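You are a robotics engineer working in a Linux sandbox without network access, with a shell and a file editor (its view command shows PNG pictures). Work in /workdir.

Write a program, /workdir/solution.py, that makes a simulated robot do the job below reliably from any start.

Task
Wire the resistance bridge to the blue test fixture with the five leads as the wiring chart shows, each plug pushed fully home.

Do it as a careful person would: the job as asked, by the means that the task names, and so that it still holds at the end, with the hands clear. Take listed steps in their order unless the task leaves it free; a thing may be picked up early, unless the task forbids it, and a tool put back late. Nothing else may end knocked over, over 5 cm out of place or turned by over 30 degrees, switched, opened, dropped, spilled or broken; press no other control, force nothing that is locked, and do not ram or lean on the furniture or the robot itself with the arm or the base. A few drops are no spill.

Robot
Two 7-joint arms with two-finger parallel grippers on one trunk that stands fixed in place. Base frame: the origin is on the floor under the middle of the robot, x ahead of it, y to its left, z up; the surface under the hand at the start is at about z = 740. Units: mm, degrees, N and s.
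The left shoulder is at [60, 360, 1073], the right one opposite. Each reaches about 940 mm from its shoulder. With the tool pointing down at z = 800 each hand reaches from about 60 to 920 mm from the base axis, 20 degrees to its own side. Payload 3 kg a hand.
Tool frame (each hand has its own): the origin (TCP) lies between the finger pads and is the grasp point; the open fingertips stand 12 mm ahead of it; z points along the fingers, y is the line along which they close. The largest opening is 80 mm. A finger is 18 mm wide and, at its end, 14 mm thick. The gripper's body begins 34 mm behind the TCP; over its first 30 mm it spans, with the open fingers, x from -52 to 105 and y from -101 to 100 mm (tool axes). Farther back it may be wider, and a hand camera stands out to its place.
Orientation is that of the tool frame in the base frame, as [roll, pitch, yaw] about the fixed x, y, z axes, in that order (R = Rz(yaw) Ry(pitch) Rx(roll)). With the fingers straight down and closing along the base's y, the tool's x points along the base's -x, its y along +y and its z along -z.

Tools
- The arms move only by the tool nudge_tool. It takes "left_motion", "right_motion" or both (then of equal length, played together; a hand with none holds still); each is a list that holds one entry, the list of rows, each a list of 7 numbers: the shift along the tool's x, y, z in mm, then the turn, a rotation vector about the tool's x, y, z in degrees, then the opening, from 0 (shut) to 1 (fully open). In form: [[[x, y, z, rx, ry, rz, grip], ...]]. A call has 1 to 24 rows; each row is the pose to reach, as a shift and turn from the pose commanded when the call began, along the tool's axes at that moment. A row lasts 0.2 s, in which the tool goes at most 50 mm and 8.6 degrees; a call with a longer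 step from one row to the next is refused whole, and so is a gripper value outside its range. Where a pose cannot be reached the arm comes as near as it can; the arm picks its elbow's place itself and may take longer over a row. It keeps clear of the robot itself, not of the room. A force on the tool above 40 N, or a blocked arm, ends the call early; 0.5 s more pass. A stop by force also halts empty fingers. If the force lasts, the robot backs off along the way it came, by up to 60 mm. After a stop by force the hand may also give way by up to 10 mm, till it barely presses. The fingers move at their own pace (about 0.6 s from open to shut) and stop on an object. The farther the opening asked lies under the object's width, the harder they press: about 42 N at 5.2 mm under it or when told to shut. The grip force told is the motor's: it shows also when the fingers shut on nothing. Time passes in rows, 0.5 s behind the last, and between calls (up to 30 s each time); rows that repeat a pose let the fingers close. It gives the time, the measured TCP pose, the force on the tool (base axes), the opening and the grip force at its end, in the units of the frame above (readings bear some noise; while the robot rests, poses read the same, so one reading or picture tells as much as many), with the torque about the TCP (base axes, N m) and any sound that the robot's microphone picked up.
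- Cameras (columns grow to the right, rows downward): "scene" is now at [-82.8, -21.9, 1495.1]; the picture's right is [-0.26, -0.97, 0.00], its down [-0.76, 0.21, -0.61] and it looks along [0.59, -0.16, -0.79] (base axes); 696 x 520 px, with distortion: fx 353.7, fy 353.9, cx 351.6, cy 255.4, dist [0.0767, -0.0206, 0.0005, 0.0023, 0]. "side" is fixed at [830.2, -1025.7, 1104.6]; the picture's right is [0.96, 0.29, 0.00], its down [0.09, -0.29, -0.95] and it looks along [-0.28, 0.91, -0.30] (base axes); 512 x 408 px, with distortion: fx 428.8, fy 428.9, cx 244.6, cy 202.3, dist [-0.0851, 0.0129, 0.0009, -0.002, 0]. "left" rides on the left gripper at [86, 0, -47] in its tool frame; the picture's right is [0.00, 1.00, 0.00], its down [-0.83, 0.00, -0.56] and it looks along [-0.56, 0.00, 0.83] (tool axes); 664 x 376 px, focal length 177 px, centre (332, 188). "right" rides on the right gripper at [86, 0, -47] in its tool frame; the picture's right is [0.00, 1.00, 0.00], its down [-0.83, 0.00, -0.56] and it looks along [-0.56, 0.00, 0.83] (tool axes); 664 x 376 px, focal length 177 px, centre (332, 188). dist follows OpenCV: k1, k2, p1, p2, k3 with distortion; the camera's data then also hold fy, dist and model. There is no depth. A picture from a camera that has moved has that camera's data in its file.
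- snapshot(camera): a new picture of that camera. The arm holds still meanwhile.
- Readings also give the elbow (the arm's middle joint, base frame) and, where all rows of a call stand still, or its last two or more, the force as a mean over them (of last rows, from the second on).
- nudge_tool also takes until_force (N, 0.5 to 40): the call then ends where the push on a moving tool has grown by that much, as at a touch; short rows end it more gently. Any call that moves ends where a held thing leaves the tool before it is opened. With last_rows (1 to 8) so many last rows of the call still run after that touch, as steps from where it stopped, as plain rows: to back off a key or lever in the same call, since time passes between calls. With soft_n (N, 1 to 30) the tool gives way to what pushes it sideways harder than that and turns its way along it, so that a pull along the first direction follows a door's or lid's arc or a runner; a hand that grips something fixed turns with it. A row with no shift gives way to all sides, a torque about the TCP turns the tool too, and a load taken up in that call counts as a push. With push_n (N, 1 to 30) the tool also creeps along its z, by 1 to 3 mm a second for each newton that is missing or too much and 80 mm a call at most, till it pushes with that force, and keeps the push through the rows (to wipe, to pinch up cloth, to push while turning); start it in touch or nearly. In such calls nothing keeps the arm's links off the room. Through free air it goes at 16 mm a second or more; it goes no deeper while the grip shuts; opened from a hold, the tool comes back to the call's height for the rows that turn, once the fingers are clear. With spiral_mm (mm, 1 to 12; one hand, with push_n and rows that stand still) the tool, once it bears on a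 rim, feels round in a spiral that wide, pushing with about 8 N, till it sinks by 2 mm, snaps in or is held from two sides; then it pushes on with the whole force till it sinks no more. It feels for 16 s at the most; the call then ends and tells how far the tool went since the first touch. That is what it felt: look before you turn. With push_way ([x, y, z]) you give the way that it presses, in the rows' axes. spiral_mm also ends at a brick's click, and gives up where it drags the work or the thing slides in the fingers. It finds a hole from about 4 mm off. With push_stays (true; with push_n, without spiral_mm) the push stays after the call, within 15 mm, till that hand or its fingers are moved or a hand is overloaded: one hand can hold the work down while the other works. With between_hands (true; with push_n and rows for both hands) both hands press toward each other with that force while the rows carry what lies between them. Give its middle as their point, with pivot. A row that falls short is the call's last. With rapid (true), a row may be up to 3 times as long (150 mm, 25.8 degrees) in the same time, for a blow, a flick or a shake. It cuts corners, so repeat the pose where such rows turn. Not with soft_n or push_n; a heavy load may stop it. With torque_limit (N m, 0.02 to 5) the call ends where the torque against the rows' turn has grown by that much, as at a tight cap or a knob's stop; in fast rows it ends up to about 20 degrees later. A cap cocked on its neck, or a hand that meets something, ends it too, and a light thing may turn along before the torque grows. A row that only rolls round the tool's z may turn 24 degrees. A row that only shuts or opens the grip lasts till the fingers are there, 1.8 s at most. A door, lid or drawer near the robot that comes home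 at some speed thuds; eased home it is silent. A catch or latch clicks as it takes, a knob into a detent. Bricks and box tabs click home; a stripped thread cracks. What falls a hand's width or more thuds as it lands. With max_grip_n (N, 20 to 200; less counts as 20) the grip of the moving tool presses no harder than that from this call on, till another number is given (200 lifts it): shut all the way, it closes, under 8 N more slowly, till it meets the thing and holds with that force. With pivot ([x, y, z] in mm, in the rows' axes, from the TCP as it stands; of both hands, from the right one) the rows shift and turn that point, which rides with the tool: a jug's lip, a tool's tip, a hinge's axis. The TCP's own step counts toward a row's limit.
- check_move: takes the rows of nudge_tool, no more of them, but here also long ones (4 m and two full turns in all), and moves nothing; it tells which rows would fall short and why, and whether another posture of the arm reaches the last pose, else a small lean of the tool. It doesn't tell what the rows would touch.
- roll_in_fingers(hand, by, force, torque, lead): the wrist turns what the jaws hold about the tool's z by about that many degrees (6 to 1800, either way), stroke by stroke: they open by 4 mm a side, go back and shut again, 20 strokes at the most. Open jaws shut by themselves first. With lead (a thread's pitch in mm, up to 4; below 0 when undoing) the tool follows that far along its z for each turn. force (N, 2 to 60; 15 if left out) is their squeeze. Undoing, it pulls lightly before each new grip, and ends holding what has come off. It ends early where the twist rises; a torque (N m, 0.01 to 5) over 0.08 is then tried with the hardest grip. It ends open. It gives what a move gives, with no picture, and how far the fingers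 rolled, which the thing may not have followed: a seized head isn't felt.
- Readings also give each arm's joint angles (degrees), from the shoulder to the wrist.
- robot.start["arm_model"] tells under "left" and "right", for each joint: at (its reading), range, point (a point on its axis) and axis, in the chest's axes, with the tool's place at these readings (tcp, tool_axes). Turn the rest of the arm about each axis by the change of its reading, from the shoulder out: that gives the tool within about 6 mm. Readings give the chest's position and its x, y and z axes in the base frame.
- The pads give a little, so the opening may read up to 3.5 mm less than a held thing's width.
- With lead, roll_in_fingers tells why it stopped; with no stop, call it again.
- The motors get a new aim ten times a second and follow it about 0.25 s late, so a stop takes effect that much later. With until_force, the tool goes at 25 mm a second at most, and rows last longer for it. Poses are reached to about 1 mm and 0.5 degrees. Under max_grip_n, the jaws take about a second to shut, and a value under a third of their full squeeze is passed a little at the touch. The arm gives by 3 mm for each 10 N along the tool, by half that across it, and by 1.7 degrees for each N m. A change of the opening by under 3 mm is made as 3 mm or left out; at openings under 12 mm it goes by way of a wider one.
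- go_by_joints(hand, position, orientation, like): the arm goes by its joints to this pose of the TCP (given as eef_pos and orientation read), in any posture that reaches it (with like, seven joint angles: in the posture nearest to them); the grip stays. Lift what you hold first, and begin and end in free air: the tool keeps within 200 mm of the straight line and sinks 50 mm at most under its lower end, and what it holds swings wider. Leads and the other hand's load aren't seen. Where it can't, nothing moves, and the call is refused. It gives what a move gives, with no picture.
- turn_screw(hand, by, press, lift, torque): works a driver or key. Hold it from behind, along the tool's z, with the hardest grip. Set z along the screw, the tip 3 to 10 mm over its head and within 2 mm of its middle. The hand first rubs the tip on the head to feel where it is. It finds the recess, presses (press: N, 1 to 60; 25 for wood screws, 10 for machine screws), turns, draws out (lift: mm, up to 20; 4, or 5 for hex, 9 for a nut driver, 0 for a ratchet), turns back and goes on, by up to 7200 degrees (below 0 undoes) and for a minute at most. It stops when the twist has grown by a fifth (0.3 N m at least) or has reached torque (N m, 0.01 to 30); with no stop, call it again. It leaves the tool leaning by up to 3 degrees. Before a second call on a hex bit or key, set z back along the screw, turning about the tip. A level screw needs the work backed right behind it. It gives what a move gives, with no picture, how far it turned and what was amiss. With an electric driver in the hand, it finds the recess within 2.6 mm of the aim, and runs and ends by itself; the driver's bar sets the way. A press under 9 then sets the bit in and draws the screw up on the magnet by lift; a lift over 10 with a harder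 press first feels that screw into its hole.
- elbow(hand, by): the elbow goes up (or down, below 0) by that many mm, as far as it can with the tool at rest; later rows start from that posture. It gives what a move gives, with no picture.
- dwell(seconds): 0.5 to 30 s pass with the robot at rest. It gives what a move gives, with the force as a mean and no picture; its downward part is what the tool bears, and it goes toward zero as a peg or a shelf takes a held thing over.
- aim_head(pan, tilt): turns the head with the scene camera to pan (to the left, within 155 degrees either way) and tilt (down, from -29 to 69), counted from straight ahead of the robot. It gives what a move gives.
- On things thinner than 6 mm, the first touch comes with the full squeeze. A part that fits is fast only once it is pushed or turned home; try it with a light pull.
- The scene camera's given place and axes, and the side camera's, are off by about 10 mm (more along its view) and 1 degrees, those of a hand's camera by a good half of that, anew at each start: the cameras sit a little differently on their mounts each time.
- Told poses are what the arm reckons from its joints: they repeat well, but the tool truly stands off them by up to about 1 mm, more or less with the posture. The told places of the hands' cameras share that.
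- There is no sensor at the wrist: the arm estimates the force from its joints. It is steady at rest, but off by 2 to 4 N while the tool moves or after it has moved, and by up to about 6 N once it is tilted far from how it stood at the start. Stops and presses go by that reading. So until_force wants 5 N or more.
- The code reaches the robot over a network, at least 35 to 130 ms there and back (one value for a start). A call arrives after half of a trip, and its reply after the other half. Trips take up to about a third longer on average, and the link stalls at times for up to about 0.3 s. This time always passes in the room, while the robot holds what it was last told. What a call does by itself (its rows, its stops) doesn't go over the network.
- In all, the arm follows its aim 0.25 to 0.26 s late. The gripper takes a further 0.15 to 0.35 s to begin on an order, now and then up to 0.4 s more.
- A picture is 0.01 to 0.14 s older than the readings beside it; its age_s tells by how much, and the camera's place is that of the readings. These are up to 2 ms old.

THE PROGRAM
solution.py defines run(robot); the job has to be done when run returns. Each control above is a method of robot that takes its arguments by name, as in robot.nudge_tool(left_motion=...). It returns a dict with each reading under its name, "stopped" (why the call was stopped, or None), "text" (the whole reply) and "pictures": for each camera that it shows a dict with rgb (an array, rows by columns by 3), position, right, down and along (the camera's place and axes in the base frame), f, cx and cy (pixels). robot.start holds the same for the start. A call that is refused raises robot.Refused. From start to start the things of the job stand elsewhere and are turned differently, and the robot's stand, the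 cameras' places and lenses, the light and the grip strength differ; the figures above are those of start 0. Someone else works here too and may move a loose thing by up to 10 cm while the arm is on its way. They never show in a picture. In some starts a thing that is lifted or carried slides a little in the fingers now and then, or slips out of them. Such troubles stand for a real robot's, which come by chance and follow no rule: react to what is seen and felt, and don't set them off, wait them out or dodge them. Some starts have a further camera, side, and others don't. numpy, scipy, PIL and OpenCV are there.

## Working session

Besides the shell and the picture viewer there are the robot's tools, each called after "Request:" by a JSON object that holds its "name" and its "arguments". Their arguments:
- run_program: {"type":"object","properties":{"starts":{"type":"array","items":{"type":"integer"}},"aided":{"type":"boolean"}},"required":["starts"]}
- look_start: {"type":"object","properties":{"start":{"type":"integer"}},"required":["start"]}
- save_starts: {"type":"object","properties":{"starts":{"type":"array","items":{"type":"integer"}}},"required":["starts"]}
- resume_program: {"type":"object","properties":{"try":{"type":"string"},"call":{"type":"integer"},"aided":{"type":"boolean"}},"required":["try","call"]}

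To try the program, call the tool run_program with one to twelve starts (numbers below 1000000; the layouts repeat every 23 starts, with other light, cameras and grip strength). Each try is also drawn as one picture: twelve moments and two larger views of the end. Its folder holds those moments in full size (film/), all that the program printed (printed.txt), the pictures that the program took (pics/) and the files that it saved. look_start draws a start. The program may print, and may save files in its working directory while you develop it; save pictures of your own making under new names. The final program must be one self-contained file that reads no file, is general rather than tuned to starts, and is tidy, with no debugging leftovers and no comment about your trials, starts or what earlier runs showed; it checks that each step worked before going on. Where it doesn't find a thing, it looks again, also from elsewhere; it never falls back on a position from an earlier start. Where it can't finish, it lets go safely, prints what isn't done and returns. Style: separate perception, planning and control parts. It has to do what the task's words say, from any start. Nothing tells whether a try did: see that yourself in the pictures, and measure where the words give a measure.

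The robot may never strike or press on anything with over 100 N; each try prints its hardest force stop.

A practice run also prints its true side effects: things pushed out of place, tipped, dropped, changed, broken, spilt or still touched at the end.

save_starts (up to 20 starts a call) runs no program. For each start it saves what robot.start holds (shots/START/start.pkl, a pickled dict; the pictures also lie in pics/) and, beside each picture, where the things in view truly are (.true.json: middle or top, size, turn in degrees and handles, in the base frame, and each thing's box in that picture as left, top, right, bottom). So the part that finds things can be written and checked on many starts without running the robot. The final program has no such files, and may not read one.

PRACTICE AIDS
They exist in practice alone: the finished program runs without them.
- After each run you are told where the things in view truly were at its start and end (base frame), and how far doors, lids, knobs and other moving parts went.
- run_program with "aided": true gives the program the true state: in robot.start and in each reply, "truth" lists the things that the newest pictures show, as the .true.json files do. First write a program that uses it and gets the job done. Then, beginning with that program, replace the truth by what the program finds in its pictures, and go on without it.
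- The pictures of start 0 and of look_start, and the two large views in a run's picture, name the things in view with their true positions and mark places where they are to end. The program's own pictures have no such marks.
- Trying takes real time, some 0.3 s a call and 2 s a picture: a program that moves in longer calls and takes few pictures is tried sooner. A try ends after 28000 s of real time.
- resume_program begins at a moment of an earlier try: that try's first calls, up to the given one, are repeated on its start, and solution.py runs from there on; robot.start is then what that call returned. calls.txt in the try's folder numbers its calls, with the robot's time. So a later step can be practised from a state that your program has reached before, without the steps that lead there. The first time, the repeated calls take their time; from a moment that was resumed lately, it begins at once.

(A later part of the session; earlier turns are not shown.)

Request:
{"name": "run_program", "arguments": {"starts": [219,216,201,224,225,226,227,228,229,230,231,232]}}

```text
start 219: the program ran to its end; ended at 971 s after 637 calls; force stops 0; side effects: none; picture: runs/033_start219/film.png
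truly, at the start (base frame, mm): blue test lead middle [516.0, -168.0, 742.0]; blue banana plug middle [333.0, 12.0, 746.0], turned 46.0 degrees; blue banana plug middle [699.0, -348.0, 746.0], turned 46.0 degrees; red test lead middle [524.0, -112.0, 742.0]; red banana plug middle [343.0, 69.0, 746.0], turned 45.0 degrees; red banana plug middle [705.0, -294.0, 746.0], turned 45.0 degrees; black test lead middle [592.0, -125.0, 742.0]; black banana plug middle [414.0, 59.0, 746.0], turned 44.0 degrees; black banana plug middle [771.0, -309.0, 746.0], turned 44.0 degrees; yellow test lead middle [560.0, -54.0, 742.0]; yellow banana plug middle [379.0, 127.0, 746.0], turned 45.0 degrees; yellow banana plug middle [741.0, -236.0, 746.0], turned 45.0 degrees; green test lead middle [637.0, -20.0, 742.0]; green banana plug middle [437.0, 140.0, 746.0], turned 51.0 degrees; green banana plug middle [837.0, -181.0, 746.0], turned 51.0 degrees; resistance bridge middle [608.0, 153.0, 792.0], turned -45.0 degrees
truly, at the end (base frame, mm): blue test lead middle [571.0, -77.0, 760.0]; blue banana plug middle [589.0, 64.0, 780.0], turned -41.0 degrees; blue banana plug middle [743.0, -60.0, 780.0], turned 135.0 degrees; red test lead middle [538.0, -41.0, 763.0]; red banana plug middle [493.0, 146.0, 780.0], turned -41.0 degrees; red banana plug middle [713.0, -30.0, 780.0], turned 135.0 degrees; black test lead middle [619.0, -130.0, 757.0]; black banana plug middle [620.0, 36.0, 780.0], turned -41.0 degrees; black banana plug middle [773.0, -89.0, 780.0], turned 135.0 degrees; yellow test lead middle [535.0, -46.0, 759.0]; yellow banana plug middle [525.0, 119.0, 780.0], turned -41.0 degrees; yellow banana plug middle [683.0, -1.0, 780.0], turned 136.0 degrees; green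 test lead middle [599.0, -90.0, 763.0]; green banana plug middle [556.0, 91.0, 780.0], turned -41.0 degrees; green banana plug middle [803.0, -119.0, 780.0], turned 135.0 degrees; resistance bridge middle [614.0, 157.0, 792.0], turned -41.0 degrees
Setback with the green lead to socket 5 of the fixture: the lead is caught

start 216: the program ran to its end; ended at 1354 s after 857 calls; force stops 0; side effects: none; picture: runs/033_start216/film.png
truly, at the start (base frame, mm): blue test lead middle [565.0, -228.0, 742.0]; blue banana plug middle [380.0, -50.0, 746.0], turned 46.0 degrees; blue banana plug middle [750.0, -406.0, 746.0], turned 46.0 degrees; red test lead middle [570.0, -166.0, 742.0]; red banana plug middle [394.0, 21.0, 746.0], turned 43.0 degrees; red banana plug middle [746.0, -352.0, 746.0], turned 43.0 degrees; black test lead middle [712.0, -186.0, 742.0]; black banana plug middle [599.0, 42.0, 746.0], turned 28.0 degrees; black banana plug middle [846.0, -402.0, 746.0], turned 30.0 degrees; yellow test lead middle [609.0, -125.0, 743.0]; yellow banana plug middle [424.0, 52.0, 746.0], turned 47.0 degrees; yellow banana plug middle [798.0, -298.0, 747.0], turned 51.0 degrees; green test lead middle [657.0, -86.0, 743.0]; green banana plug middle [481.0, 98.0, 747.0], turned 41.0 degrees; green banana plug middle [825.0, -278.0, 747.0], turned 34.0 degrees; resistance bridge middle [679.0, 82.0, 792.0], turned -45.0 degrees
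truly, at the end (base frame, mm): blue test lead middle [612.0, -171.0, 760.0]; blue banana plug middle [649.0, -10.0, 780.0], turned -44.0 degrees; blue banana plug middle [774.0, -163.0, 780.0], turned 127.0 degrees; red test lead middle [566.0, -108.0, 759.0]; red banana plug middle [558.0, 78.0, 780.0], turned -44.0 degrees; red banana plug middle [749.0, -130.0, 780.0], turned 127.0 degrees; black test lead middle [628.0, -160.0, 758.0]; black banana plug middle [679.0, -38.0, 780.0], turned -46.0 degrees; black banana plug middle [798.0, -197.0, 780.0], turned 127.0 degrees; yellow test lead middle [564.0, -115.0, 757.0]; yellow banana plug middle [588.0, 49.0, 780.0], turned -45.0 degrees; yellow banana plug middle [723.0, -96.0, 780.0], turned 127.0 degrees; green test lead middle [641.0, -176.0, 757.0]; green banana plug middle [619.0, 20.0, 780.0], turned 135.0 degrees; green banana plug middle [824.0, -230.0, 780.0], turned -51.0 degrees; test fixture middle [844.0, -111.0, 785.0], turned -53.0 degrees
Setback with the black lead to socket 5 of the bridge: the pin didn't find the socket
Setback with the black lead to socket 5 of the bridge: a finger stands on another lead
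Setback with the yellow lead to socket 1 of the fixture: there is no way to take it just now
Setback with the yellow lead to socket 1 of the fixture: the plug didn't go home
Setback with the blue lead to socket 4 of the bridge: no single plug is between the fingers
Setback with the black lead to socket 5 of the bridge: a finger stands on another lead

start 201: the program ran to its end; ended at 1635 s after 1036 calls; force stops 0; side effects: none; picture: runs/033_start201/film.png
truly, at the start (base frame, mm): blue test lead middle [590.0, -299.0, 744.0]; blue banana plug middle [402.0, -142.0, 746.0], turned 29.0 degrees; blue banana plug middle [799.0, -436.0, 746.0], turned 43.0 degrees; red test lead middle [556.0, -251.0, 742.0]; red banana plug middle [379.0, -65.0, 746.0], turned 41.0 degrees; red banana plug middle [726.0, -442.0, 746.0], turned 43.0 degrees; black test lead middle [563.0, -191.0, 742.0]; black banana plug middle [381.0, -9.0, 746.0], turned 45.0 degrees; black banana plug middle [745.0, -371.0, 746.0], turned 46.0 degrees; yellow test lead middle [582.0, -147.0, 742.0]; yellow banana plug middle [391.0, 25.0, 746.0], turned 48.0 degrees; yellow banana plug middle [772.0, -318.0, 746.0], turned 48.0 degrees; green test lead middle [662.0, -71.0, 742.0]; green banana plug middle [509.0, 135.0, 747.0], turned 37.0 degrees; green banana plug middle [814.0, -277.0, 746.0], turned 37.0 degrees; resistance bridge middle [643.0, 47.0, 792.0], turned -45.0 degrees
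truly, at the end (base frame, mm): blue test lead middle [628.0, -211.0, 758.0]; blue banana plug middle [620.0, -18.0, 780.0], turned -51.0 degrees; blue banana plug middle [782.0, -223.0, 780.0], turned 144.0 degrees; red test lead middle [576.0, -127.0, 761.0]; red banana plug middle [542.0, 82.0, 780.0], turned -51.0 degrees; red banana plug middle [748.0, -198.0, 780.0], turned 144.0 degrees; black test lead middle [649.0, -227.0, 761.0]; black banana plug middle [645.0, -51.0, 780.0], turned -52.0 degrees; black banana plug middle [816.0, -247.0, 780.0], turned 144.0 degrees; yellow test lead middle [595.0, -141.0, 766.0]; yellow banana plug middle [568.0, 49.0, 780.0], turned -51.0 degrees; yellow banana plug middle [714.0, -173.0, 779.0], turned 144.0 degrees; green test lead middle [580.0, -127.0, 761.0]; green banana plug middle [593.0, 15.0, 780.0], turned -52.0 degrees; green banana plug middle [714.0, -209.0, 747.0], turned -85.0 degrees; test fixture middle [833.0, -151.0, 785.0], turned -36.0 degrees
Setback with the green lead to socket 3 of the bridge: the lead is caught, or has slipped
Setback with the green lead to socket 5 of the fixture: the lead is caught, or has slipped
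Setback with the green lead to socket 5 of the fixture: the lead is caught, or has slipped
Setback with the green lead to socket 5 of the fixture: there is no way to take it just now
Setback with the green lead to socket 5 of the fixture: the fingers shut on nothing
Setback with the green lead to socket 5 of the fixture: the fingers shut on nothing
Setback with the green lead to socket 5 of the fixture: the fingers shut on nothing
Setback with the green lead to socket 5 of the fixture: the fingers shut on nothing
Setback with the green lead to socket 5 of the fixture: the lead is caught, or has slipped
Setback with the green lead to socket 5 of the fixture: there is no way to take it just now
Setback with the green lead to socket 5 of the fixture: there is no way to take it just now
Setback with the green lead to socket 5 of the fixture: there is no way to take it just now
Setback with the green lead to socket 5 of the fixture: there is no way to take it just now
Not done: the green lead to socket 5 of the fixture

start 224: the program ran to its end; ended at 1348 s after 897 calls; force stops 0; side effects: none; picture: runs/033_start224/film.png
truly, at the start (base frame, mm): blue test lead middle [590.0, -299.0, 744.0]; blue banana plug middle [402.0, -142.0, 746.0], turned 29.0 degrees; blue banana plug middle [799.0, -436.0, 746.0], turned 43.0 degrees; red test lead middle [556.0, -251.0, 742.0]; red banana plug middle [379.0, -65.0, 746.0], turned 41.0 degrees; red banana plug middle [726.0, -442.0, 746.0], turned 43.0 degrees; black test lead middle [563.0, -191.0, 742.0]; black banana plug middle [381.0, -9.0, 746.0], turned 45.0 degrees; black banana plug middle [745.0, -371.0, 746.0], turned 46.0 degrees; yellow test lead middle [582.0, -147.0,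 742.0]; yellow banana plug middle [391.0, 25.0, 746.0], turned 48.0 degrees; yellow banana plug middle [772.0, -318.0, 746.0], turned 48.0 degrees; green test lead middle [662.0, -71.0, 742.0]; green banana plug middle [509.0, 135.0, 747.0], turned 37.0 degrees; green banana plug middle [814.0, -277.0, 746.0], turned 37.0 degrees; resistance bridge middle [643.0, 47.0, 792.0], turned -45.0 degrees
truly, at the end (base frame, mm): blue test lead middle [601.0, -183.0, 758.0]; blue banana plug middle [622.0, -15.0, 780.0], turned -53.0 degrees; blue banana plug middle [774.0, -192.0, 780.0], turned 134.0 degrees; red test lead middle [562.0, -112.0, 763.0]; red banana plug middle [545.0, 84.0, 780.0], turned -53.0 degrees; red banana plug middle [744.0, -162.0, 780.0], turned 134.0 degrees; black test lead middle [625.0, -207.0, 756.0]; black banana plug middle [647.0, -49.0, 780.0], turned -53.0 degrees; black banana plug middle [803.0, -222.0, 780.0], turned 134.0 degrees; yellow test lead middle [551.0, -123.0, 754.0]; yellow banana plug middle [571.0, 51.0, 780.0], turned -53.0 degrees; yellow banana plug middle [716.0, -131.0, 780.0], turned 134.0 degrees; green test lead middle [693.0, -165.0, 774.0]; green banana plug middle [596.0, 17.0, 780.0], turned -52.0 degrees; green banana plug middle [832.0, -252.0, 780.0], turned -47.0 degrees; test fixture middle [837.0, -131.0, 785.0], turned -46.0 degrees
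Setback with the green lead to socket 3 of the bridge: the lead is caught, or has slipped
Setback with the green lead to socket 5 of the fixture: the fingers shut on nothing
Setback with the red lead to socket 1 of the bridge: the plug didn't go home
Setback with the green lead to socket 5 of the fixture: the fingers shut on nothing
Setback with the green lead to socket 5 of the fixture: the fingers shut on nothing

start 225: the program ran to its end; ended at 1430 s after 932 calls; force stops 0; side effects: none; picture: runs/033_start225/film.png
truly, at the start (base frame, mm): blue test lead middle [579.0, -256.0, 742.0]; blue banana plug middle [400.0, -73.0, 746.0], turned 44.0 degrees; blue banana plug middle [759.0, -440.0, 746.0], turned 44.0 degrees; red test lead middle [576.0, -186.0, 742.0]; red banana plug middle [390.0, -9.0, 746.0], turned 46.0 degrees; red banana plug middle [761.0, -364.0, 746.0], turned 46.0 degrees; black test lead middle [624.0, -174.0, 742.0]; black banana plug middle [439.0, 4.0, 746.0], turned 46.0 degrees; black banana plug middle [808.0, -352.0, 746.0], turned 46.0 degrees; yellow test lead middle [636.0, -133.0, 742.0]; yellow banana plug middle [452.0, 44.0, 746.0], turned 46.0 degrees; yellow banana plug middle [821.0, -311.0, 746.0], turned 46.0 degrees; green test lead middle [663.0, -74.0, 742.0]; green banana plug middle [481.0, 106.0, 746.0], turned 45.0 degrees; green banana plug middle [845.0, -254.0, 746.0], turned 45.0 degrees; resistance bridge middle [679.0, 82.0, 792.0], turned -45.0 degrees
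truly, at the end (base frame, mm): blue test lead middle [612.0, -151.0, 760.0]; blue banana plug middle [648.0, -7.0, 780.0], turned -46.0 degrees; blue banana plug middle [785.0, -168.0, 780.0], turned 130.0 degrees; red test lead middle [585.0, -113.0, 764.0]; red banana plug middle [560.0, 83.0, 780.0], turned -45.0 degrees; red banana plug middle [758.0, -136.0, 780.0], turned 130.0 degrees; black test lead middle [730.0, -204.0, 776.0]; black banana plug middle [678.0, -37.0, 780.0], turned -46.0 degrees; black banana plug middle [812.0, -199.0, 780.0], turned 131.0 degrees; yellow test lead middle [595.0, -127.0, 762.0]; yellow banana plug middle [591.0, 54.0, 780.0], turned 134.0 degrees; yellow banana plug middle [731.0, -103.0, 780.0], turned -49.0 degrees; green test lead middle [643.0, -168.0, 762.0]; green banana plug middle [620.0, 24.0, 780.0], turned -46.0 degrees; green banana plug middle [840.0, -231.0, 780.0], turned 130.0 degrees; test fixture middle [852.0, -111.0, 785.0], turned -50.0 degrees
Setback with the black lead to socket 4 of the fixture: the fingers shut on nothing
Setback with the green lead to socket 5 of the fixture: the lead is caught
Setback with the green lead to socket 5 of the fixture: the lead is caught

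start 226: the program ran to its end; ended at 1475 s after 917 calls; force stops 0; side effects: none; picture: runs/033_start226/film.png
truly, at the start (base frame, mm): blue test lead middle [515.0, -252.0, 742.0]; blue banana plug middle [341.0, -64.0, 746.0], turned 43.0 degrees; blue banana plug middle [690.0, -439.0, 746.0], turned 43.0 degrees; red test lead middle [588.0, -230.0, 742.0]; red banana plug middle [406.0, -50.0, 746.0], turned 45.0 degrees; red banana plug middle [771.0, -410.0, 746.0], turned 45.0 degrees; black test lead middle [549.0, -160.0, 742.0]; black banana plug middle [371.0, 25.0, 746.0], turned 44.0 degrees; black banana plug middle [726.0, -345.0, 746.0], turned 44.0 degrees; yellow test lead middle [580.0, -126.0, 742.0]; yellow banana plug middle [397.0, 54.0, 746.0], turned 45.0 degrees; yellow banana plug middle [763.0, -306.0, 746.0], turned 45.0 degrees; green test lead middle [651.0, -136.0, 742.0]; green banana plug middle [460.0, 36.0, 746.0], turned 48.0 degrees; green banana plug middle [841.0, -308.0, 746.0], turned 48.0 degrees; resistance bridge middle [608.0, 82.0, 792.0], turned -45.0 degrees
truly, at the end (base frame, mm): blue test lead middle [559.0, -164.0, 760.0]; blue banana plug middle [582.0, -4.0, 780.0], turned -45.0 degrees; blue banana plug middle [728.0, -155.0, 780.0], turned 135.0 degrees; red test lead middle [522.0, -111.0, 761.0]; red banana plug middle [493.0, 85.0, 780.0], turned -45.0 degrees; red banana plug middle [699.0, -126.0, 780.0], turned 135.0 degrees; black test lead middle [587.0, -194.0, 757.0]; black banana plug middle [612.0, -34.0, 780.0], turned -45.0 degrees; black banana plug middle [758.0, -185.0, 780.0], turned 135.0 degrees; yellow test lead middle [519.0, -121.0, 756.0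]; yellow banana plug middle [523.0, 56.0, 780.0], turned -45.0 degrees; yellow banana plug middle [669.0, -96.0, 780.0], turned 135.0 degrees; green test lead middle [592.0, -166.0, 757.0]; green banana plug middle [553.0, 26.0, 780.0], turned -45.0 degrees; green banana plug middle [788.0, -215.0, 780.0], turned 135.0 degrees; resistance bridge middle [615.0, 88.0, 792.0], turned -45.0 degrees
Setback with the black lead to socket 4 of the fixture: a finger stands on another lead
Setback with the green lead to socket 3 of the bridge: the plug didn't go home
Setback with the black lead to socket 4 of the fixture: a finger stands on another lead
Setback with the red lead to socket 1 of the bridge: no single plug is between the fingers
Setback with the green lead to socket 5 of the fixture: the lead is caught

start 227: the program ran to its end; ended at 1343 s after 880 calls; force stops 0; side effects: none; picture: runs/033_start227/film.png
truly, at the start (base frame, mm): blue test lead middle [479.0, -191.0, 742.0]; blue banana plug middle [297.0, -11.0, 746.0], turned 45.0 degrees; blue banana plug middle [662.0, -371.0, 746.0], turned 45.0 degrees; red test lead middle [528.0, -194.0, 742.0]; red banana plug middle [347.0, -13.0, 746.0], turned 45.0 degrees; red banana plug middle [709.0, -376.0, 746.0], turned 45.0 degrees; black test lead middle [532.0, -151.0, 742.0]; black banana plug middle [348.0, 27.0, 746.0], turned 46.0 degrees; black banana plug middle [715.0, -330.0, 746.0], turned 46.0 degrees; yellow test lead middle [669.0, -137.0, 743.0]; yellow banana plug middle [452.0, 0.0, 747.0], turned 61.0 degrees; yellow banana plug middle [882.0, -280.0, 746.0], turned 56.0 degrees; green test lead middle [570.0, -87.0, 742.0]; green banana plug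 middle [383.0, 88.0, 746.0], turned 47.0 degrees; green banana plug middle [757.0, -262.0, 746.0], turned 47.0 degrees; resistance bridge middle [608.0, 82.0, 792.0], turned -45.0 degrees
truly, at the end (base frame, mm): blue test lead middle [592.0, -176.0, 766.0]; blue banana plug middle [576.0, -3.0, 780.0], turned -48.0 degrees; blue banana plug middle [736.0, -167.0, 780.0], turned 141.0 degrees; red test lead middle [520.0, -105.0, 765.0]; red banana plug middle [492.0, 91.0, 780.0], turned -48.0 degrees; red banana plug middle [704.0, -139.0, 780.0], turned 140.0 degrees; black test lead middle [589.0, -191.0, 758.0]; black banana plug middle [604.0, -34.0, 780.0], turned -48.0 degrees; black banana plug middle [768.0, -194.0, 780.0], turned 140.0 degrees; yellow test lead middle [536.0, -106.0, 768.0]; yellow banana plug middle [520.0, 59.0, 780.0], turned 132.0 degrees; yellow banana plug middle [672.0, -112.0, 780.0], turned 140.0 degrees; green test lead middle [603.0, -165.0, 761.0]; green banana plug middle [549.0, 29.0, 780.0], turned -47.0 degrees; green banana plug middle [801.0, -219.0, 780.0], turned 140.0 degrees; resistance bridge middle [613.0, 87.0, 792.0], turned -48.0 degrees
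Setback with the yellow lead to socket 1 of the fixture: the lead is caught
Setback with the black lead to socket 4 of the fixture: the fingers shut on nothing
Setback with the black lead to socket 4 of the fixture: the fingers shut on nothing
Setback with the black lead to socket 4 of the fixture: a finger stands on another lead
Setback with the black lead to socket 4 of the fixture: a finger stands on another lead
Setback with the red lead to socket 1 of the bridge: the plug didn't go home

start 228: the program ran to its end; ended at 1154 s after 778 calls; force stops 0; side effects: none; picture: runs/033_start228/film.png
truly, at the start (base frame, mm): blue test lead middle [598.0, -184.0, 742.0]; blue banana plug middle [410.0, -9.0, 746.0], turned 47.0 degrees; blue banana plug middle [786.0, -358.0, 746.0], turned 47.0 degrees; red test lead middle [637.0, -170.0, 742.0]; red banana plug middle [451.0, 7.0, 746.0], turned 46.0 degrees; red banana plug middle [823.0, -346.0, 746.0], turned 46.0 degrees; black test lead middle [657.0, -115.0, 742.0]; black banana plug middle [471.0, 62.0, 746.0], turned 46.0 degrees; black banana plug middle [842.0, -293.0, 746.0], turned 46.0 degrees; yellow test lead middle [648.0, -59.0, 742.0]; yellow banana plug middle [467.0, 123.0, 746.0], turned 45.0 degrees; yellow banana plug middle [830.0, -240.0, 746.0], turned 45.0 degrees; green test lead middle [675.0, -32.0, 742.0]; green banana plug middle [494.0, 149.0, 746.0], turned 45.0 degrees; green banana plug middle [857.0, -213.0, 746.0], turned 45.0 degrees; resistance bridge middle [679.0, 153.0, 792.0], turned -45.0 degrees
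truly, at the end (base frame, mm): blue test lead middle [639.0, -116.0, 759.0]; blue banana plug middle [647.0, 61.0, 780.0], turned -45.0 degrees; blue banana plug middle [794.0, -98.0, 780.0], turned 141.0 degrees; red test lead middle [601.0, -51.0, 761.0]; red banana plug middle [557.0, 150.0, 780.0], turned -45.0 degrees; red banana plug middle [761.0, -72.0, 780.0], turned 141.0 degrees; black test lead middle [667.0, -140.0, 754.0]; black banana plug middle [676.0, 31.0, 780.0], turned -45.0 degrees; black banana plug middle [827.0, -124.0, 780.0], turned 141.0 degrees; yellow test lead middle [620.0, -69.0, 759.0]; yellow banana plug middle [588.0, 121.0, 780.0], turned -46.0 degrees; yellow banana plug middle [729.0, -45.0, 780.0], turned -40.0 degrees; green test lead middle [662.0, -91.0, 759.0]; green banana plug middle [618.0, 91.0, 780.0], turned -45.0 degrees; green banana plug middle [859.0, -151.0, 780.0], turned 141.0 degrees; test fixture middle [849.0, -30.0, 785.0], turned -39.0 degrees
Setback with the yellow lead to socket 1 of the fixture: the plug didn't go home
Setback with the green lead to socket 3 of the bridge: the plug didn't go home
Setback with the green lead to socket 5 of the fixture: the lead is caught, or has slipped
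Setback with the green lead to socket 5 of the fixture: the lead is caught, or has slipped

start 229: the program ran to its end; ended at 1508 s after 894 calls; force stops 0; side effects: none; picture: runs/033_start229/film.png
truly, at the start (base frame, mm): blue test lead middle [578.0, -153.0, 742.0]; blue banana plug middle [394.0, 25.0, 746.0], turned 46.0 degrees; blue banana plug middle [763.0, -332.0, 746.0], turned 46.0 degrees; red test lead middle [599.0, -130.0, 742.0]; red banana plug middle [413.0, 47.0, 746.0], turned 46.0 degrees; red banana plug middle [785.0, -306.0, 746.0], turned 46.0 degrees; black test lead middle [660.0, -139.0, 742.0]; black banana plug middle [476.0, 40.0, 746.0], turned 46.0 degrees; black banana plug middle [843.0, -319.0, 746.0], turned 46.0 degrees; yellow test lead middle [667.0, -86.0, 742.0]; yellow banana plug middle [489.0, 99.0, 746.0], turned 44.0 degrees; yellow banana plug middle [845.0, -271.0, 746.0], turned 44.0 degrees; green test lead middle [761.0, -93.0, 742.0]; green banana plug middle [585.0, 93.0, 746.0], turned 43.0 degrees; green banana plug middle [937.0, -280.0, 746.0], turned 43.0 degrees; resistance bridge middle [714.0, 117.0, 792.0], turned -45.0 degrees
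truly, at the end (base frame, mm): blue test lead middle [635.0, -123.0, 760.0]; blue banana plug middle [683.0, 26.0, 780.0], turned -45.0 degrees; blue banana plug middle [801.0, -140.0, 780.0], turned 135.0 degrees; red test lead middle [599.0, -80.0, 756.0]; red banana plug middle [593.0, 114.0, 780.0], turned -45.0 degrees; red banana plug middle [771.0, -109.0, 780.0], turned 135.0 degrees; black test lead middle [668.0, -161.0, 761.0]; black banana plug middle [712.0, -4.0, 780.0], turned -45.0 degrees; black banana plug middle [830.0, -169.0, 780.0], turned 136.0 degrees; yellow test lead middle [603.0, -92.0, 758.0]; yellow banana plug middle [624.0, 85.0, 780.0], turned 135.0 degrees; yellow banana plug middle [742.0, -80.0, 780.0], turned 135.0 degrees; green test lead middle [682.0, -140.0, 760.0]; green banana plug middle [653.0, 55.0, 780.0], turned -44.0 degrees; green banana plug middle [860.0, -199.0, 780.0], turned -45.0 degrees; test fixture middle [863.0, -77.0, 785.0], turned -45.0 degrees
Setback with the black lead to socket 4 of the fixture: the fingers shut on nothing
Setback with the black lead to socket 4 of the fixture: the fingers shut on nothing
Setback with the green lead to socket 3 of the bridge: the lead is caught
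Setback with the green lead to socket 5 of the fixture: there is no way to take it just now
Setback with the green lead to socket 5 of the fixture: there is no way to take it just now

start 230: the program ran to its end; ended at 1664 s after 1018 calls; force stops 0; side effects: none; picture: runs/033_start230/film.png
truly, at the start (base frame, mm): blue test lead middle [515.0, -334.0, 742.0]; blue banana plug middle [340.0, -147.0, 746.0], turned 43.0 degrees; blue banana plug middle [690.0, -522.0, 746.0], turned 43.0 degrees; red test lead middle [503.0, -242.0, 742.0]; red banana plug middle [311.0, -71.0, 746.0], turned 48.0 degrees; red banana plug middle [694.0, -412.0, 746.0], turned 48.0 degrees; black test lead middle [607.0, -281.0, 744.0]; black banana plug middle [436.0, -99.0, 746.0], turned 32.0 degrees; black banana plug middle [799.0, -446.0, 746.0], turned 41.0 degrees; yellow test lead middle [542.0, -223.0, 743.0]; yellow banana plug middle [347.0, -57.0, 746.0], turned 50.0 degrees; yellow banana plug middle [746.0, -373.0, 747.0], turned 67.0 degrees; green test lead middle [642.0, -186.0, 742.0]; green banana plug middle [471.0, 5.0, 746.0], turned 42.0 degrees; green banana plug middle [813.0, -377.0, 746.0], turned 42.0 degrees; resistance bridge middle [608.0, 11.0, 792.0], turned -45.0 degrees
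truly, at the end (base frame, mm): blue test lead middle [552.0, -224.0, 758.0]; blue banana plug middle [591.0, -105.0, 780.0], turned -34.0 degrees; blue banana plug middle [727.0, -226.0, 780.0], turned 129.0 degrees; red test lead middle [517.0, -193.0, 769.0]; red banana plug middle [486.0, -36.0, 780.0], turned -33.0 degrees; red banana plug middle [701.0, -193.0, 780.0], turned 128.0 degrees; black test lead middle [592.0, -251.0, 761.0]; black banana plug middle [626.0, -129.0, 780.0], turned -34.0 degrees; black banana plug middle [753.0, -259.0, 780.0], turned 128.0 degrees; yellow test lead middle [540.0, -220.0, 757.0]; yellow banana plug middle [521.0, -59.0, 780.0], turned -34.0 degrees; yellow banana plug middle [675.0, -160.0, 780.0], turned 129.0 degrees; green test lead middle [592.0, -238.0, 764.0]; green banana plug middle [556.0, -83.0, 780.0], turned -33.0 degrees; green banana plug middle [780.0, -291.0, 780.0], turned 128.0 degrees; resistance bridge middle [604.0, -10.0, 792.0], turned -33.0 degrees
Setback with the green lead to socket 3 of the bridge: there is no way to take it just now
Setback with the green lead to socket 3 of the bridge: the hand stands on another lead
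Setback with the yellow lead to socket 2 of the bridge: no single plug is between the fingers
Setback with the yellow lead to socket 1 of the fixture: a finger stands on another lead
Setback with the green lead to socket 3 of the bridge: the lead is caught, or has slipped

start 231: the program ran to its end; ended at 1142 s after 734 calls; force stops 0; side effects: none; picture: runs/033_start231/film.png
truly, at the start (base frame, mm): blue test lead middle [568.0, -229.0, 742.0]; blue banana plug middle [402.0, -34.0, 746.0], turned 41.0 degrees; blue banana plug middle [735.0, -424.0, 746.0], turned 41.0 degrees; red test lead middle [606.0, -206.0, 742.0]; red banana plug middle [435.0, -15.0, 746.0], turned 42.0 degrees; red banana plug middle [777.0, -397.0, 746.0], turned 42.0 degrees; black test lead middle [632.0, -170.0, 742.0]; black banana plug middle [451.0, 12.0, 746.0], turned 45.0 degrees; black banana plug middle [812.0, -352.0, 746.0], turned 45.0 degrees; yellow test lead middle [624.0, -107.0, 742.0]; yellow banana plug middle [437.0, 69.0, 746.0], turned 47.0 degrees; yellow banana plug middle [811.0, -283.0, 746.0], turned 47.0 degrees; green test lead middle [702.0, -132.0, 742.0]; green banana plug middle [510.0, 38.0, 746.0], turned 49.0 degrees; green banana plug middle [894.0, -302.0, 746.0], turned 49.0 degrees; resistance bridge middle [679.0, 82.0, 792.0], turned -45.0 degrees
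truly, at the end (base frame, mm): blue test lead middle [625.0, -159.0, 762.0]; blue banana plug middle [647.0, -9.0, 780.0], turned -45.0 degrees; blue banana plug middle [793.0, -159.0, 780.0], turned 133.0 degrees; red test lead middle [587.0, -114.0, 762.0]; red banana plug middle [558.0, 79.0, 780.0], turned -45.0 degrees; red banana plug middle [765.0, -128.0, 780.0], turned 133.0 degrees; black test lead middle [675.0, -198.0, 758.0]; black banana plug middle [676.0, -40.0, 780.0], turned -45.0 degrees; black banana plug middle [821.0, -190.0, 780.0], turned 133.0 degrees; yellow test lead middle [583.0, -124.0, 758.0]; yellow banana plug middle [588.0, 50.0, 780.0], turned -45.0 degrees; yellow banana plug middle [736.0, -97.0, 780.0], turned 133.0 degrees; green test lead middle [652.0, -172.0, 760.0]; green banana plug middle [617.0, 20.0, 780.0], turned -44.0 degrees; green banana plug middle [849.0, -221.0, 780.0], turned 133.0 degrees; resistance bridge middle [679.0, 82.0, 792.0], turned -45.0 degrees
Setback with the green lead to socket 5 of the fixture: the lead is caught
Setback with the blue lead to socket 3 of the fixture: a finger stands on another lead

start 232: the program ran to its end; ended at 913 s after 585 calls; force stops 0; side effects: none; picture: runs/033_start232/film.png
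truly, at the start (base frame, mm): blue test lead middle [531.0, -196.0, 742.0]; blue banana plug middle [345.0, -20.0, 746.0], turned 47.0 degrees; blue banana plug middle [718.0, -372.0, 746.0], turned 47.0 degrees; red test lead middle [547.0, -133.0, 742.0]; red banana plug middle [368.0, 51.0, 746.0], turned 44.0 degrees; red banana plug middle [726.0, -317.0, 746.0], turned 44.0 degrees; black test lead middle [586.0, -121.0, 742.0]; black banana plug middle [405.0, 60.0, 746.0], turned 45.0 degrees; black banana plug middle [768.0, -302.0, 746.0], turned 45.0 degrees; yellow test lead middle [613.0, -84.0, 742.0]; yellow banana plug middle [433.0, 99.0, 746.0], turned 45.0 degrees; yellow banana plug middle [793.0, -267.0, 746.0], turned 45.0 degrees; green test lead middle [677.0, -67.0, 742.0]; green banana plug middle [493.0, 111.0, 746.0], turned 46.0 degrees; green banana plug middle [862.0, -245.0, 746.0], turned 46.0 degrees; resistance bridge middle [643.0, 117.0, 792.0], turned -45.0 degrees
truly, at the end (base frame, mm): blue test lead middle [598.0, -113.0, 762.0]; blue banana plug middle [611.0, 26.0, 780.0], turned -45.0 degrees; blue banana plug middle [781.0, -109.0, 780.0], turned 138.0 degrees; red test lead middle [565.0, -74.0, 764.0]; red banana plug middle [523.0, 115.0, 780.0], turned -45.0 degrees; red banana plug middle [750.0, -80.0, 780.0], turned 138.0 degrees; black test lead middle [636.0, -160.0, 757.0]; black banana plug middle [641.0, -4.0, 780.0], turned -45.0 degrees; black banana plug middle [812.0, -136.0, 780.0], turned 138.0 degrees; yellow test lead middle [558.0, -85.0, 756.0]; yellow banana plug middle [552.0, 85.0, 780.0], turned -45.0 degrees; yellow banana plug middle [718.0, -53.0, 780.0], turned 138.0 degrees;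 green test lead middle [642.0, -128.0, 756.0]; green banana plug middle [582.0, 56.0, 780.0], turned -45.0 degrees; green banana plug middle [843.0, -165.0, 780.0], turned 138.0 degrees; resistance bridge middle [644.0, 117.0, 792.0], turned -45.0 degrees
```

```bash
cd /workdir && cp solution.py final_033.py && cp -r src src_033 && python t52.py 033_start201 0 1 2 3 4 5 6 7 8 9 10 11 12 13 14; cp t52.pkl t52_201b.pkl
```

```text
[(0, '028'), (1, '087'), (2, '138'), (3, '182'), (4, '233'), (5, '293'), (6, '337'), (7, '380'), (8, '409'), (9, '443'), (10, '474'), (11, '479'), (12, '525'), (13, '565'), (14, '600'), (15, '642'), (16, '689'), (17, '744'), (18, '783'), (19, '810'), (20, '846'), (21, '885'), (22, '920'), (23, '956'), (24, '995'), (25, '1020'), (26, '1046'), (27, '1071')]
```

View /workdir/v/a.png

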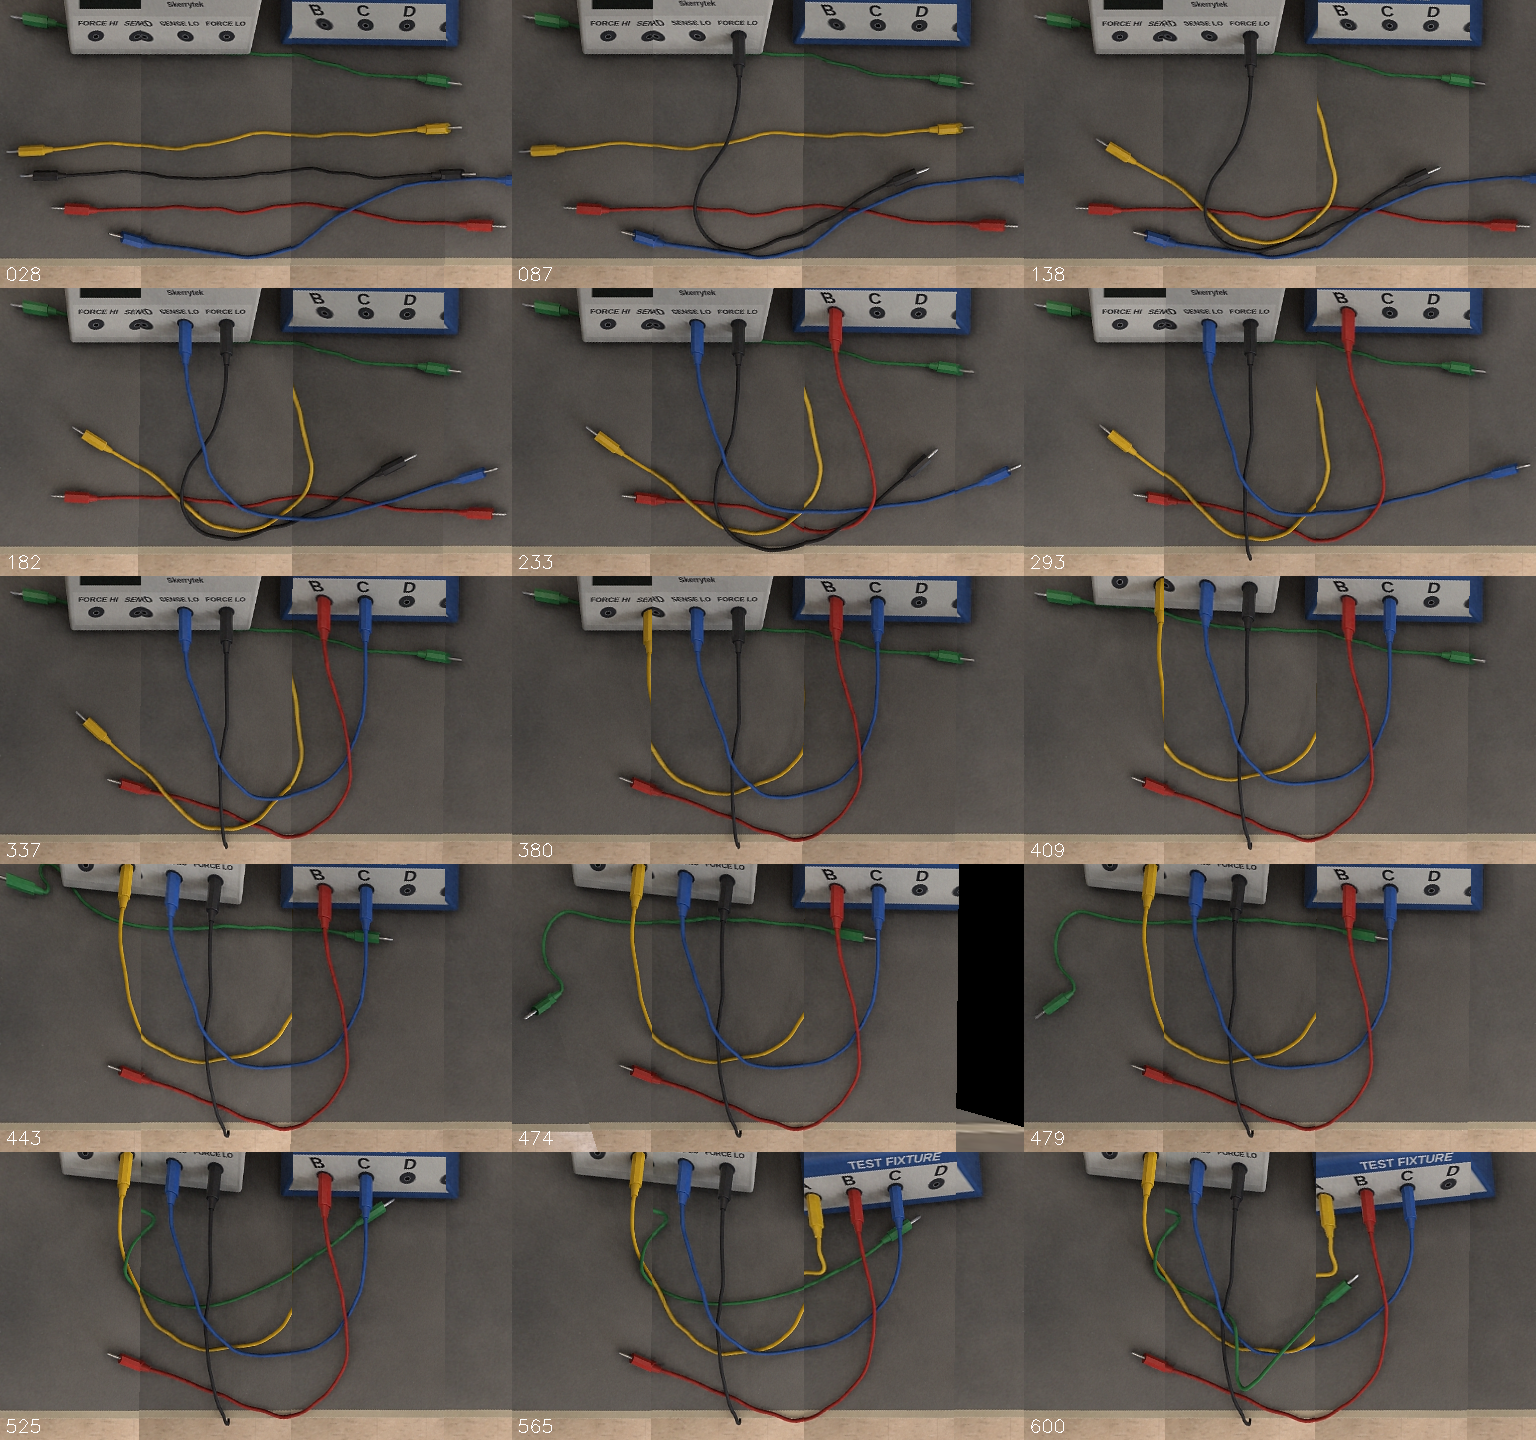

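```bash
cd /workdir && python t52.py 033_start201 15 16 17 18 19 20 21 22 23 24 25 27 >/dev/null
```

```text
(no output)
```

View /workdir/v/a.png

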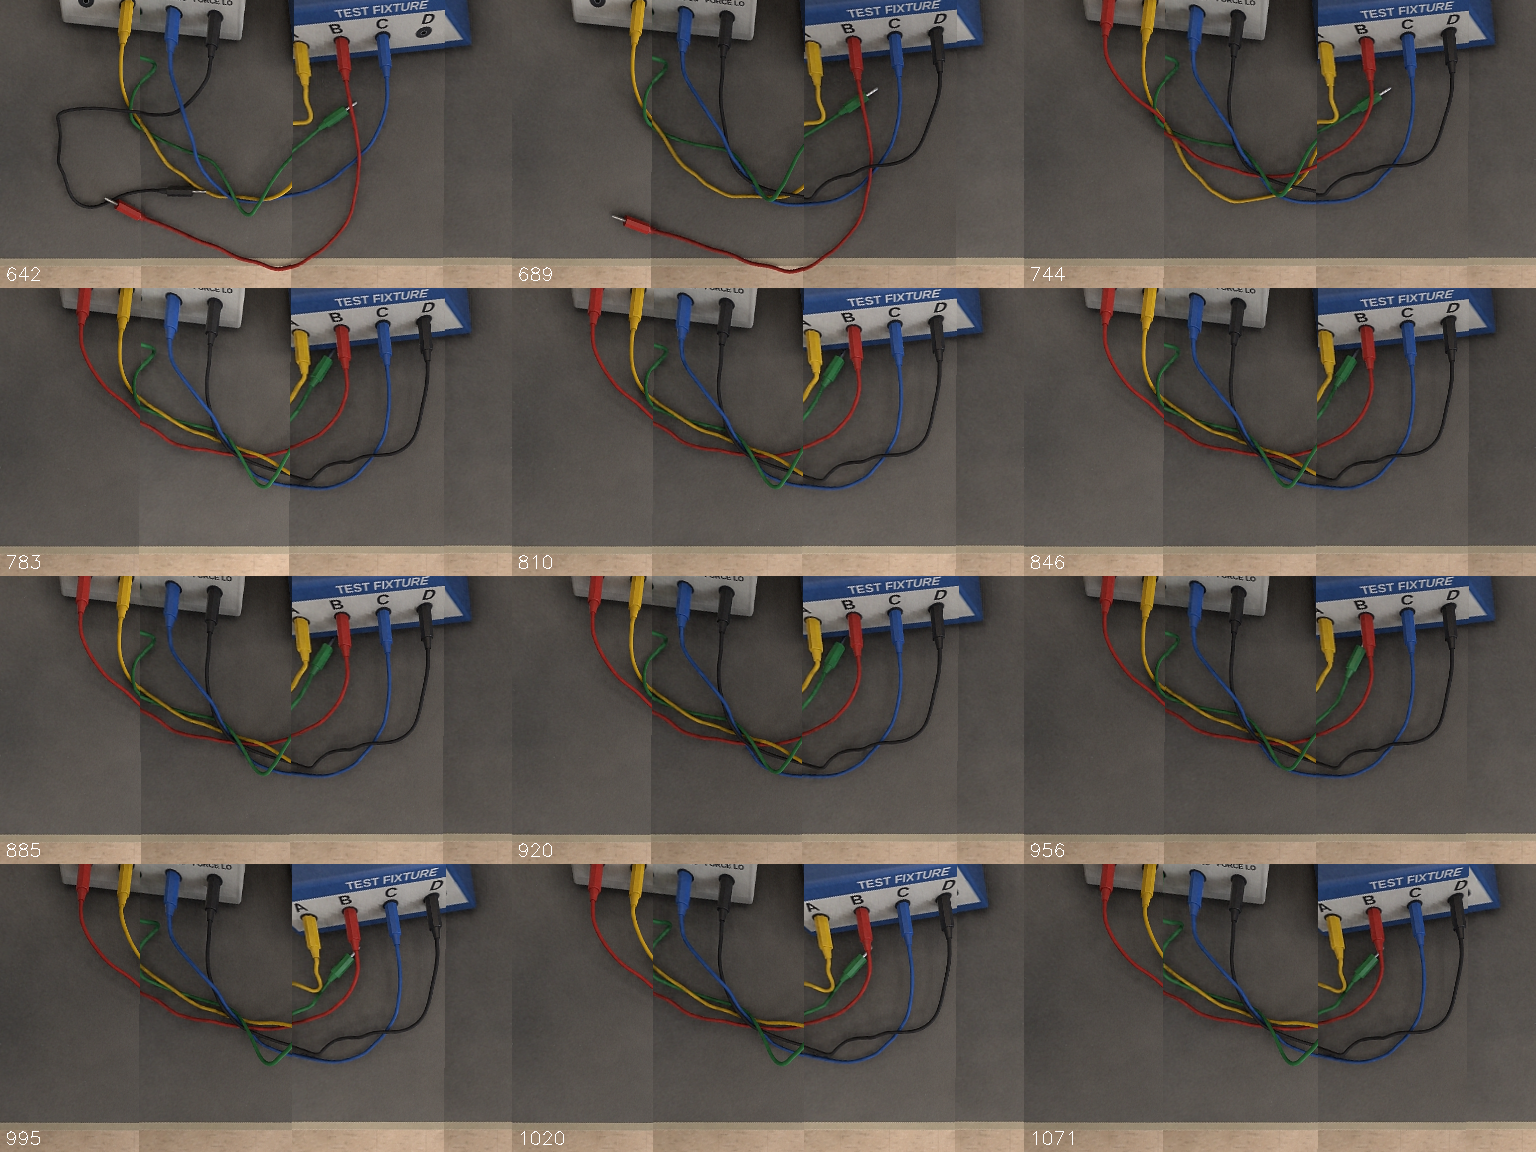

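```bash
cd /workdir && python - <<'E'
import cv2,glob,numpy as np
fs=sorted(glob.glob('runs/033_start201/pics/*_right.png'),key=lambda f:int(f.split('/')[-1][:-10]))
fs=[f for f in fs if 240<int(f.split('/')[-1][:-10])<294]
print([f[-13:-10] for f in fs])
ims=[]
for f in fs[-12:]:
    im=cv2.resize(cv2.imread(f),None,fx=.75,fy=.75,interpolation=cv2.INTER_AREA); cv2.putText(im,f[-13:-10],(5,20),0,.6,(255,255,255),1); ims.append(im)
while len(ims)%3: ims.append(0*ims[0])
cv2.imwrite('v/a.png',np.vstack([np.hstack(ims[i:i+3]) for i in range(0,len(ims),3)]))
E
```

```text
['241', '243', '246', '248', '268', '270', '276', '278', '283', '286', '293']
```

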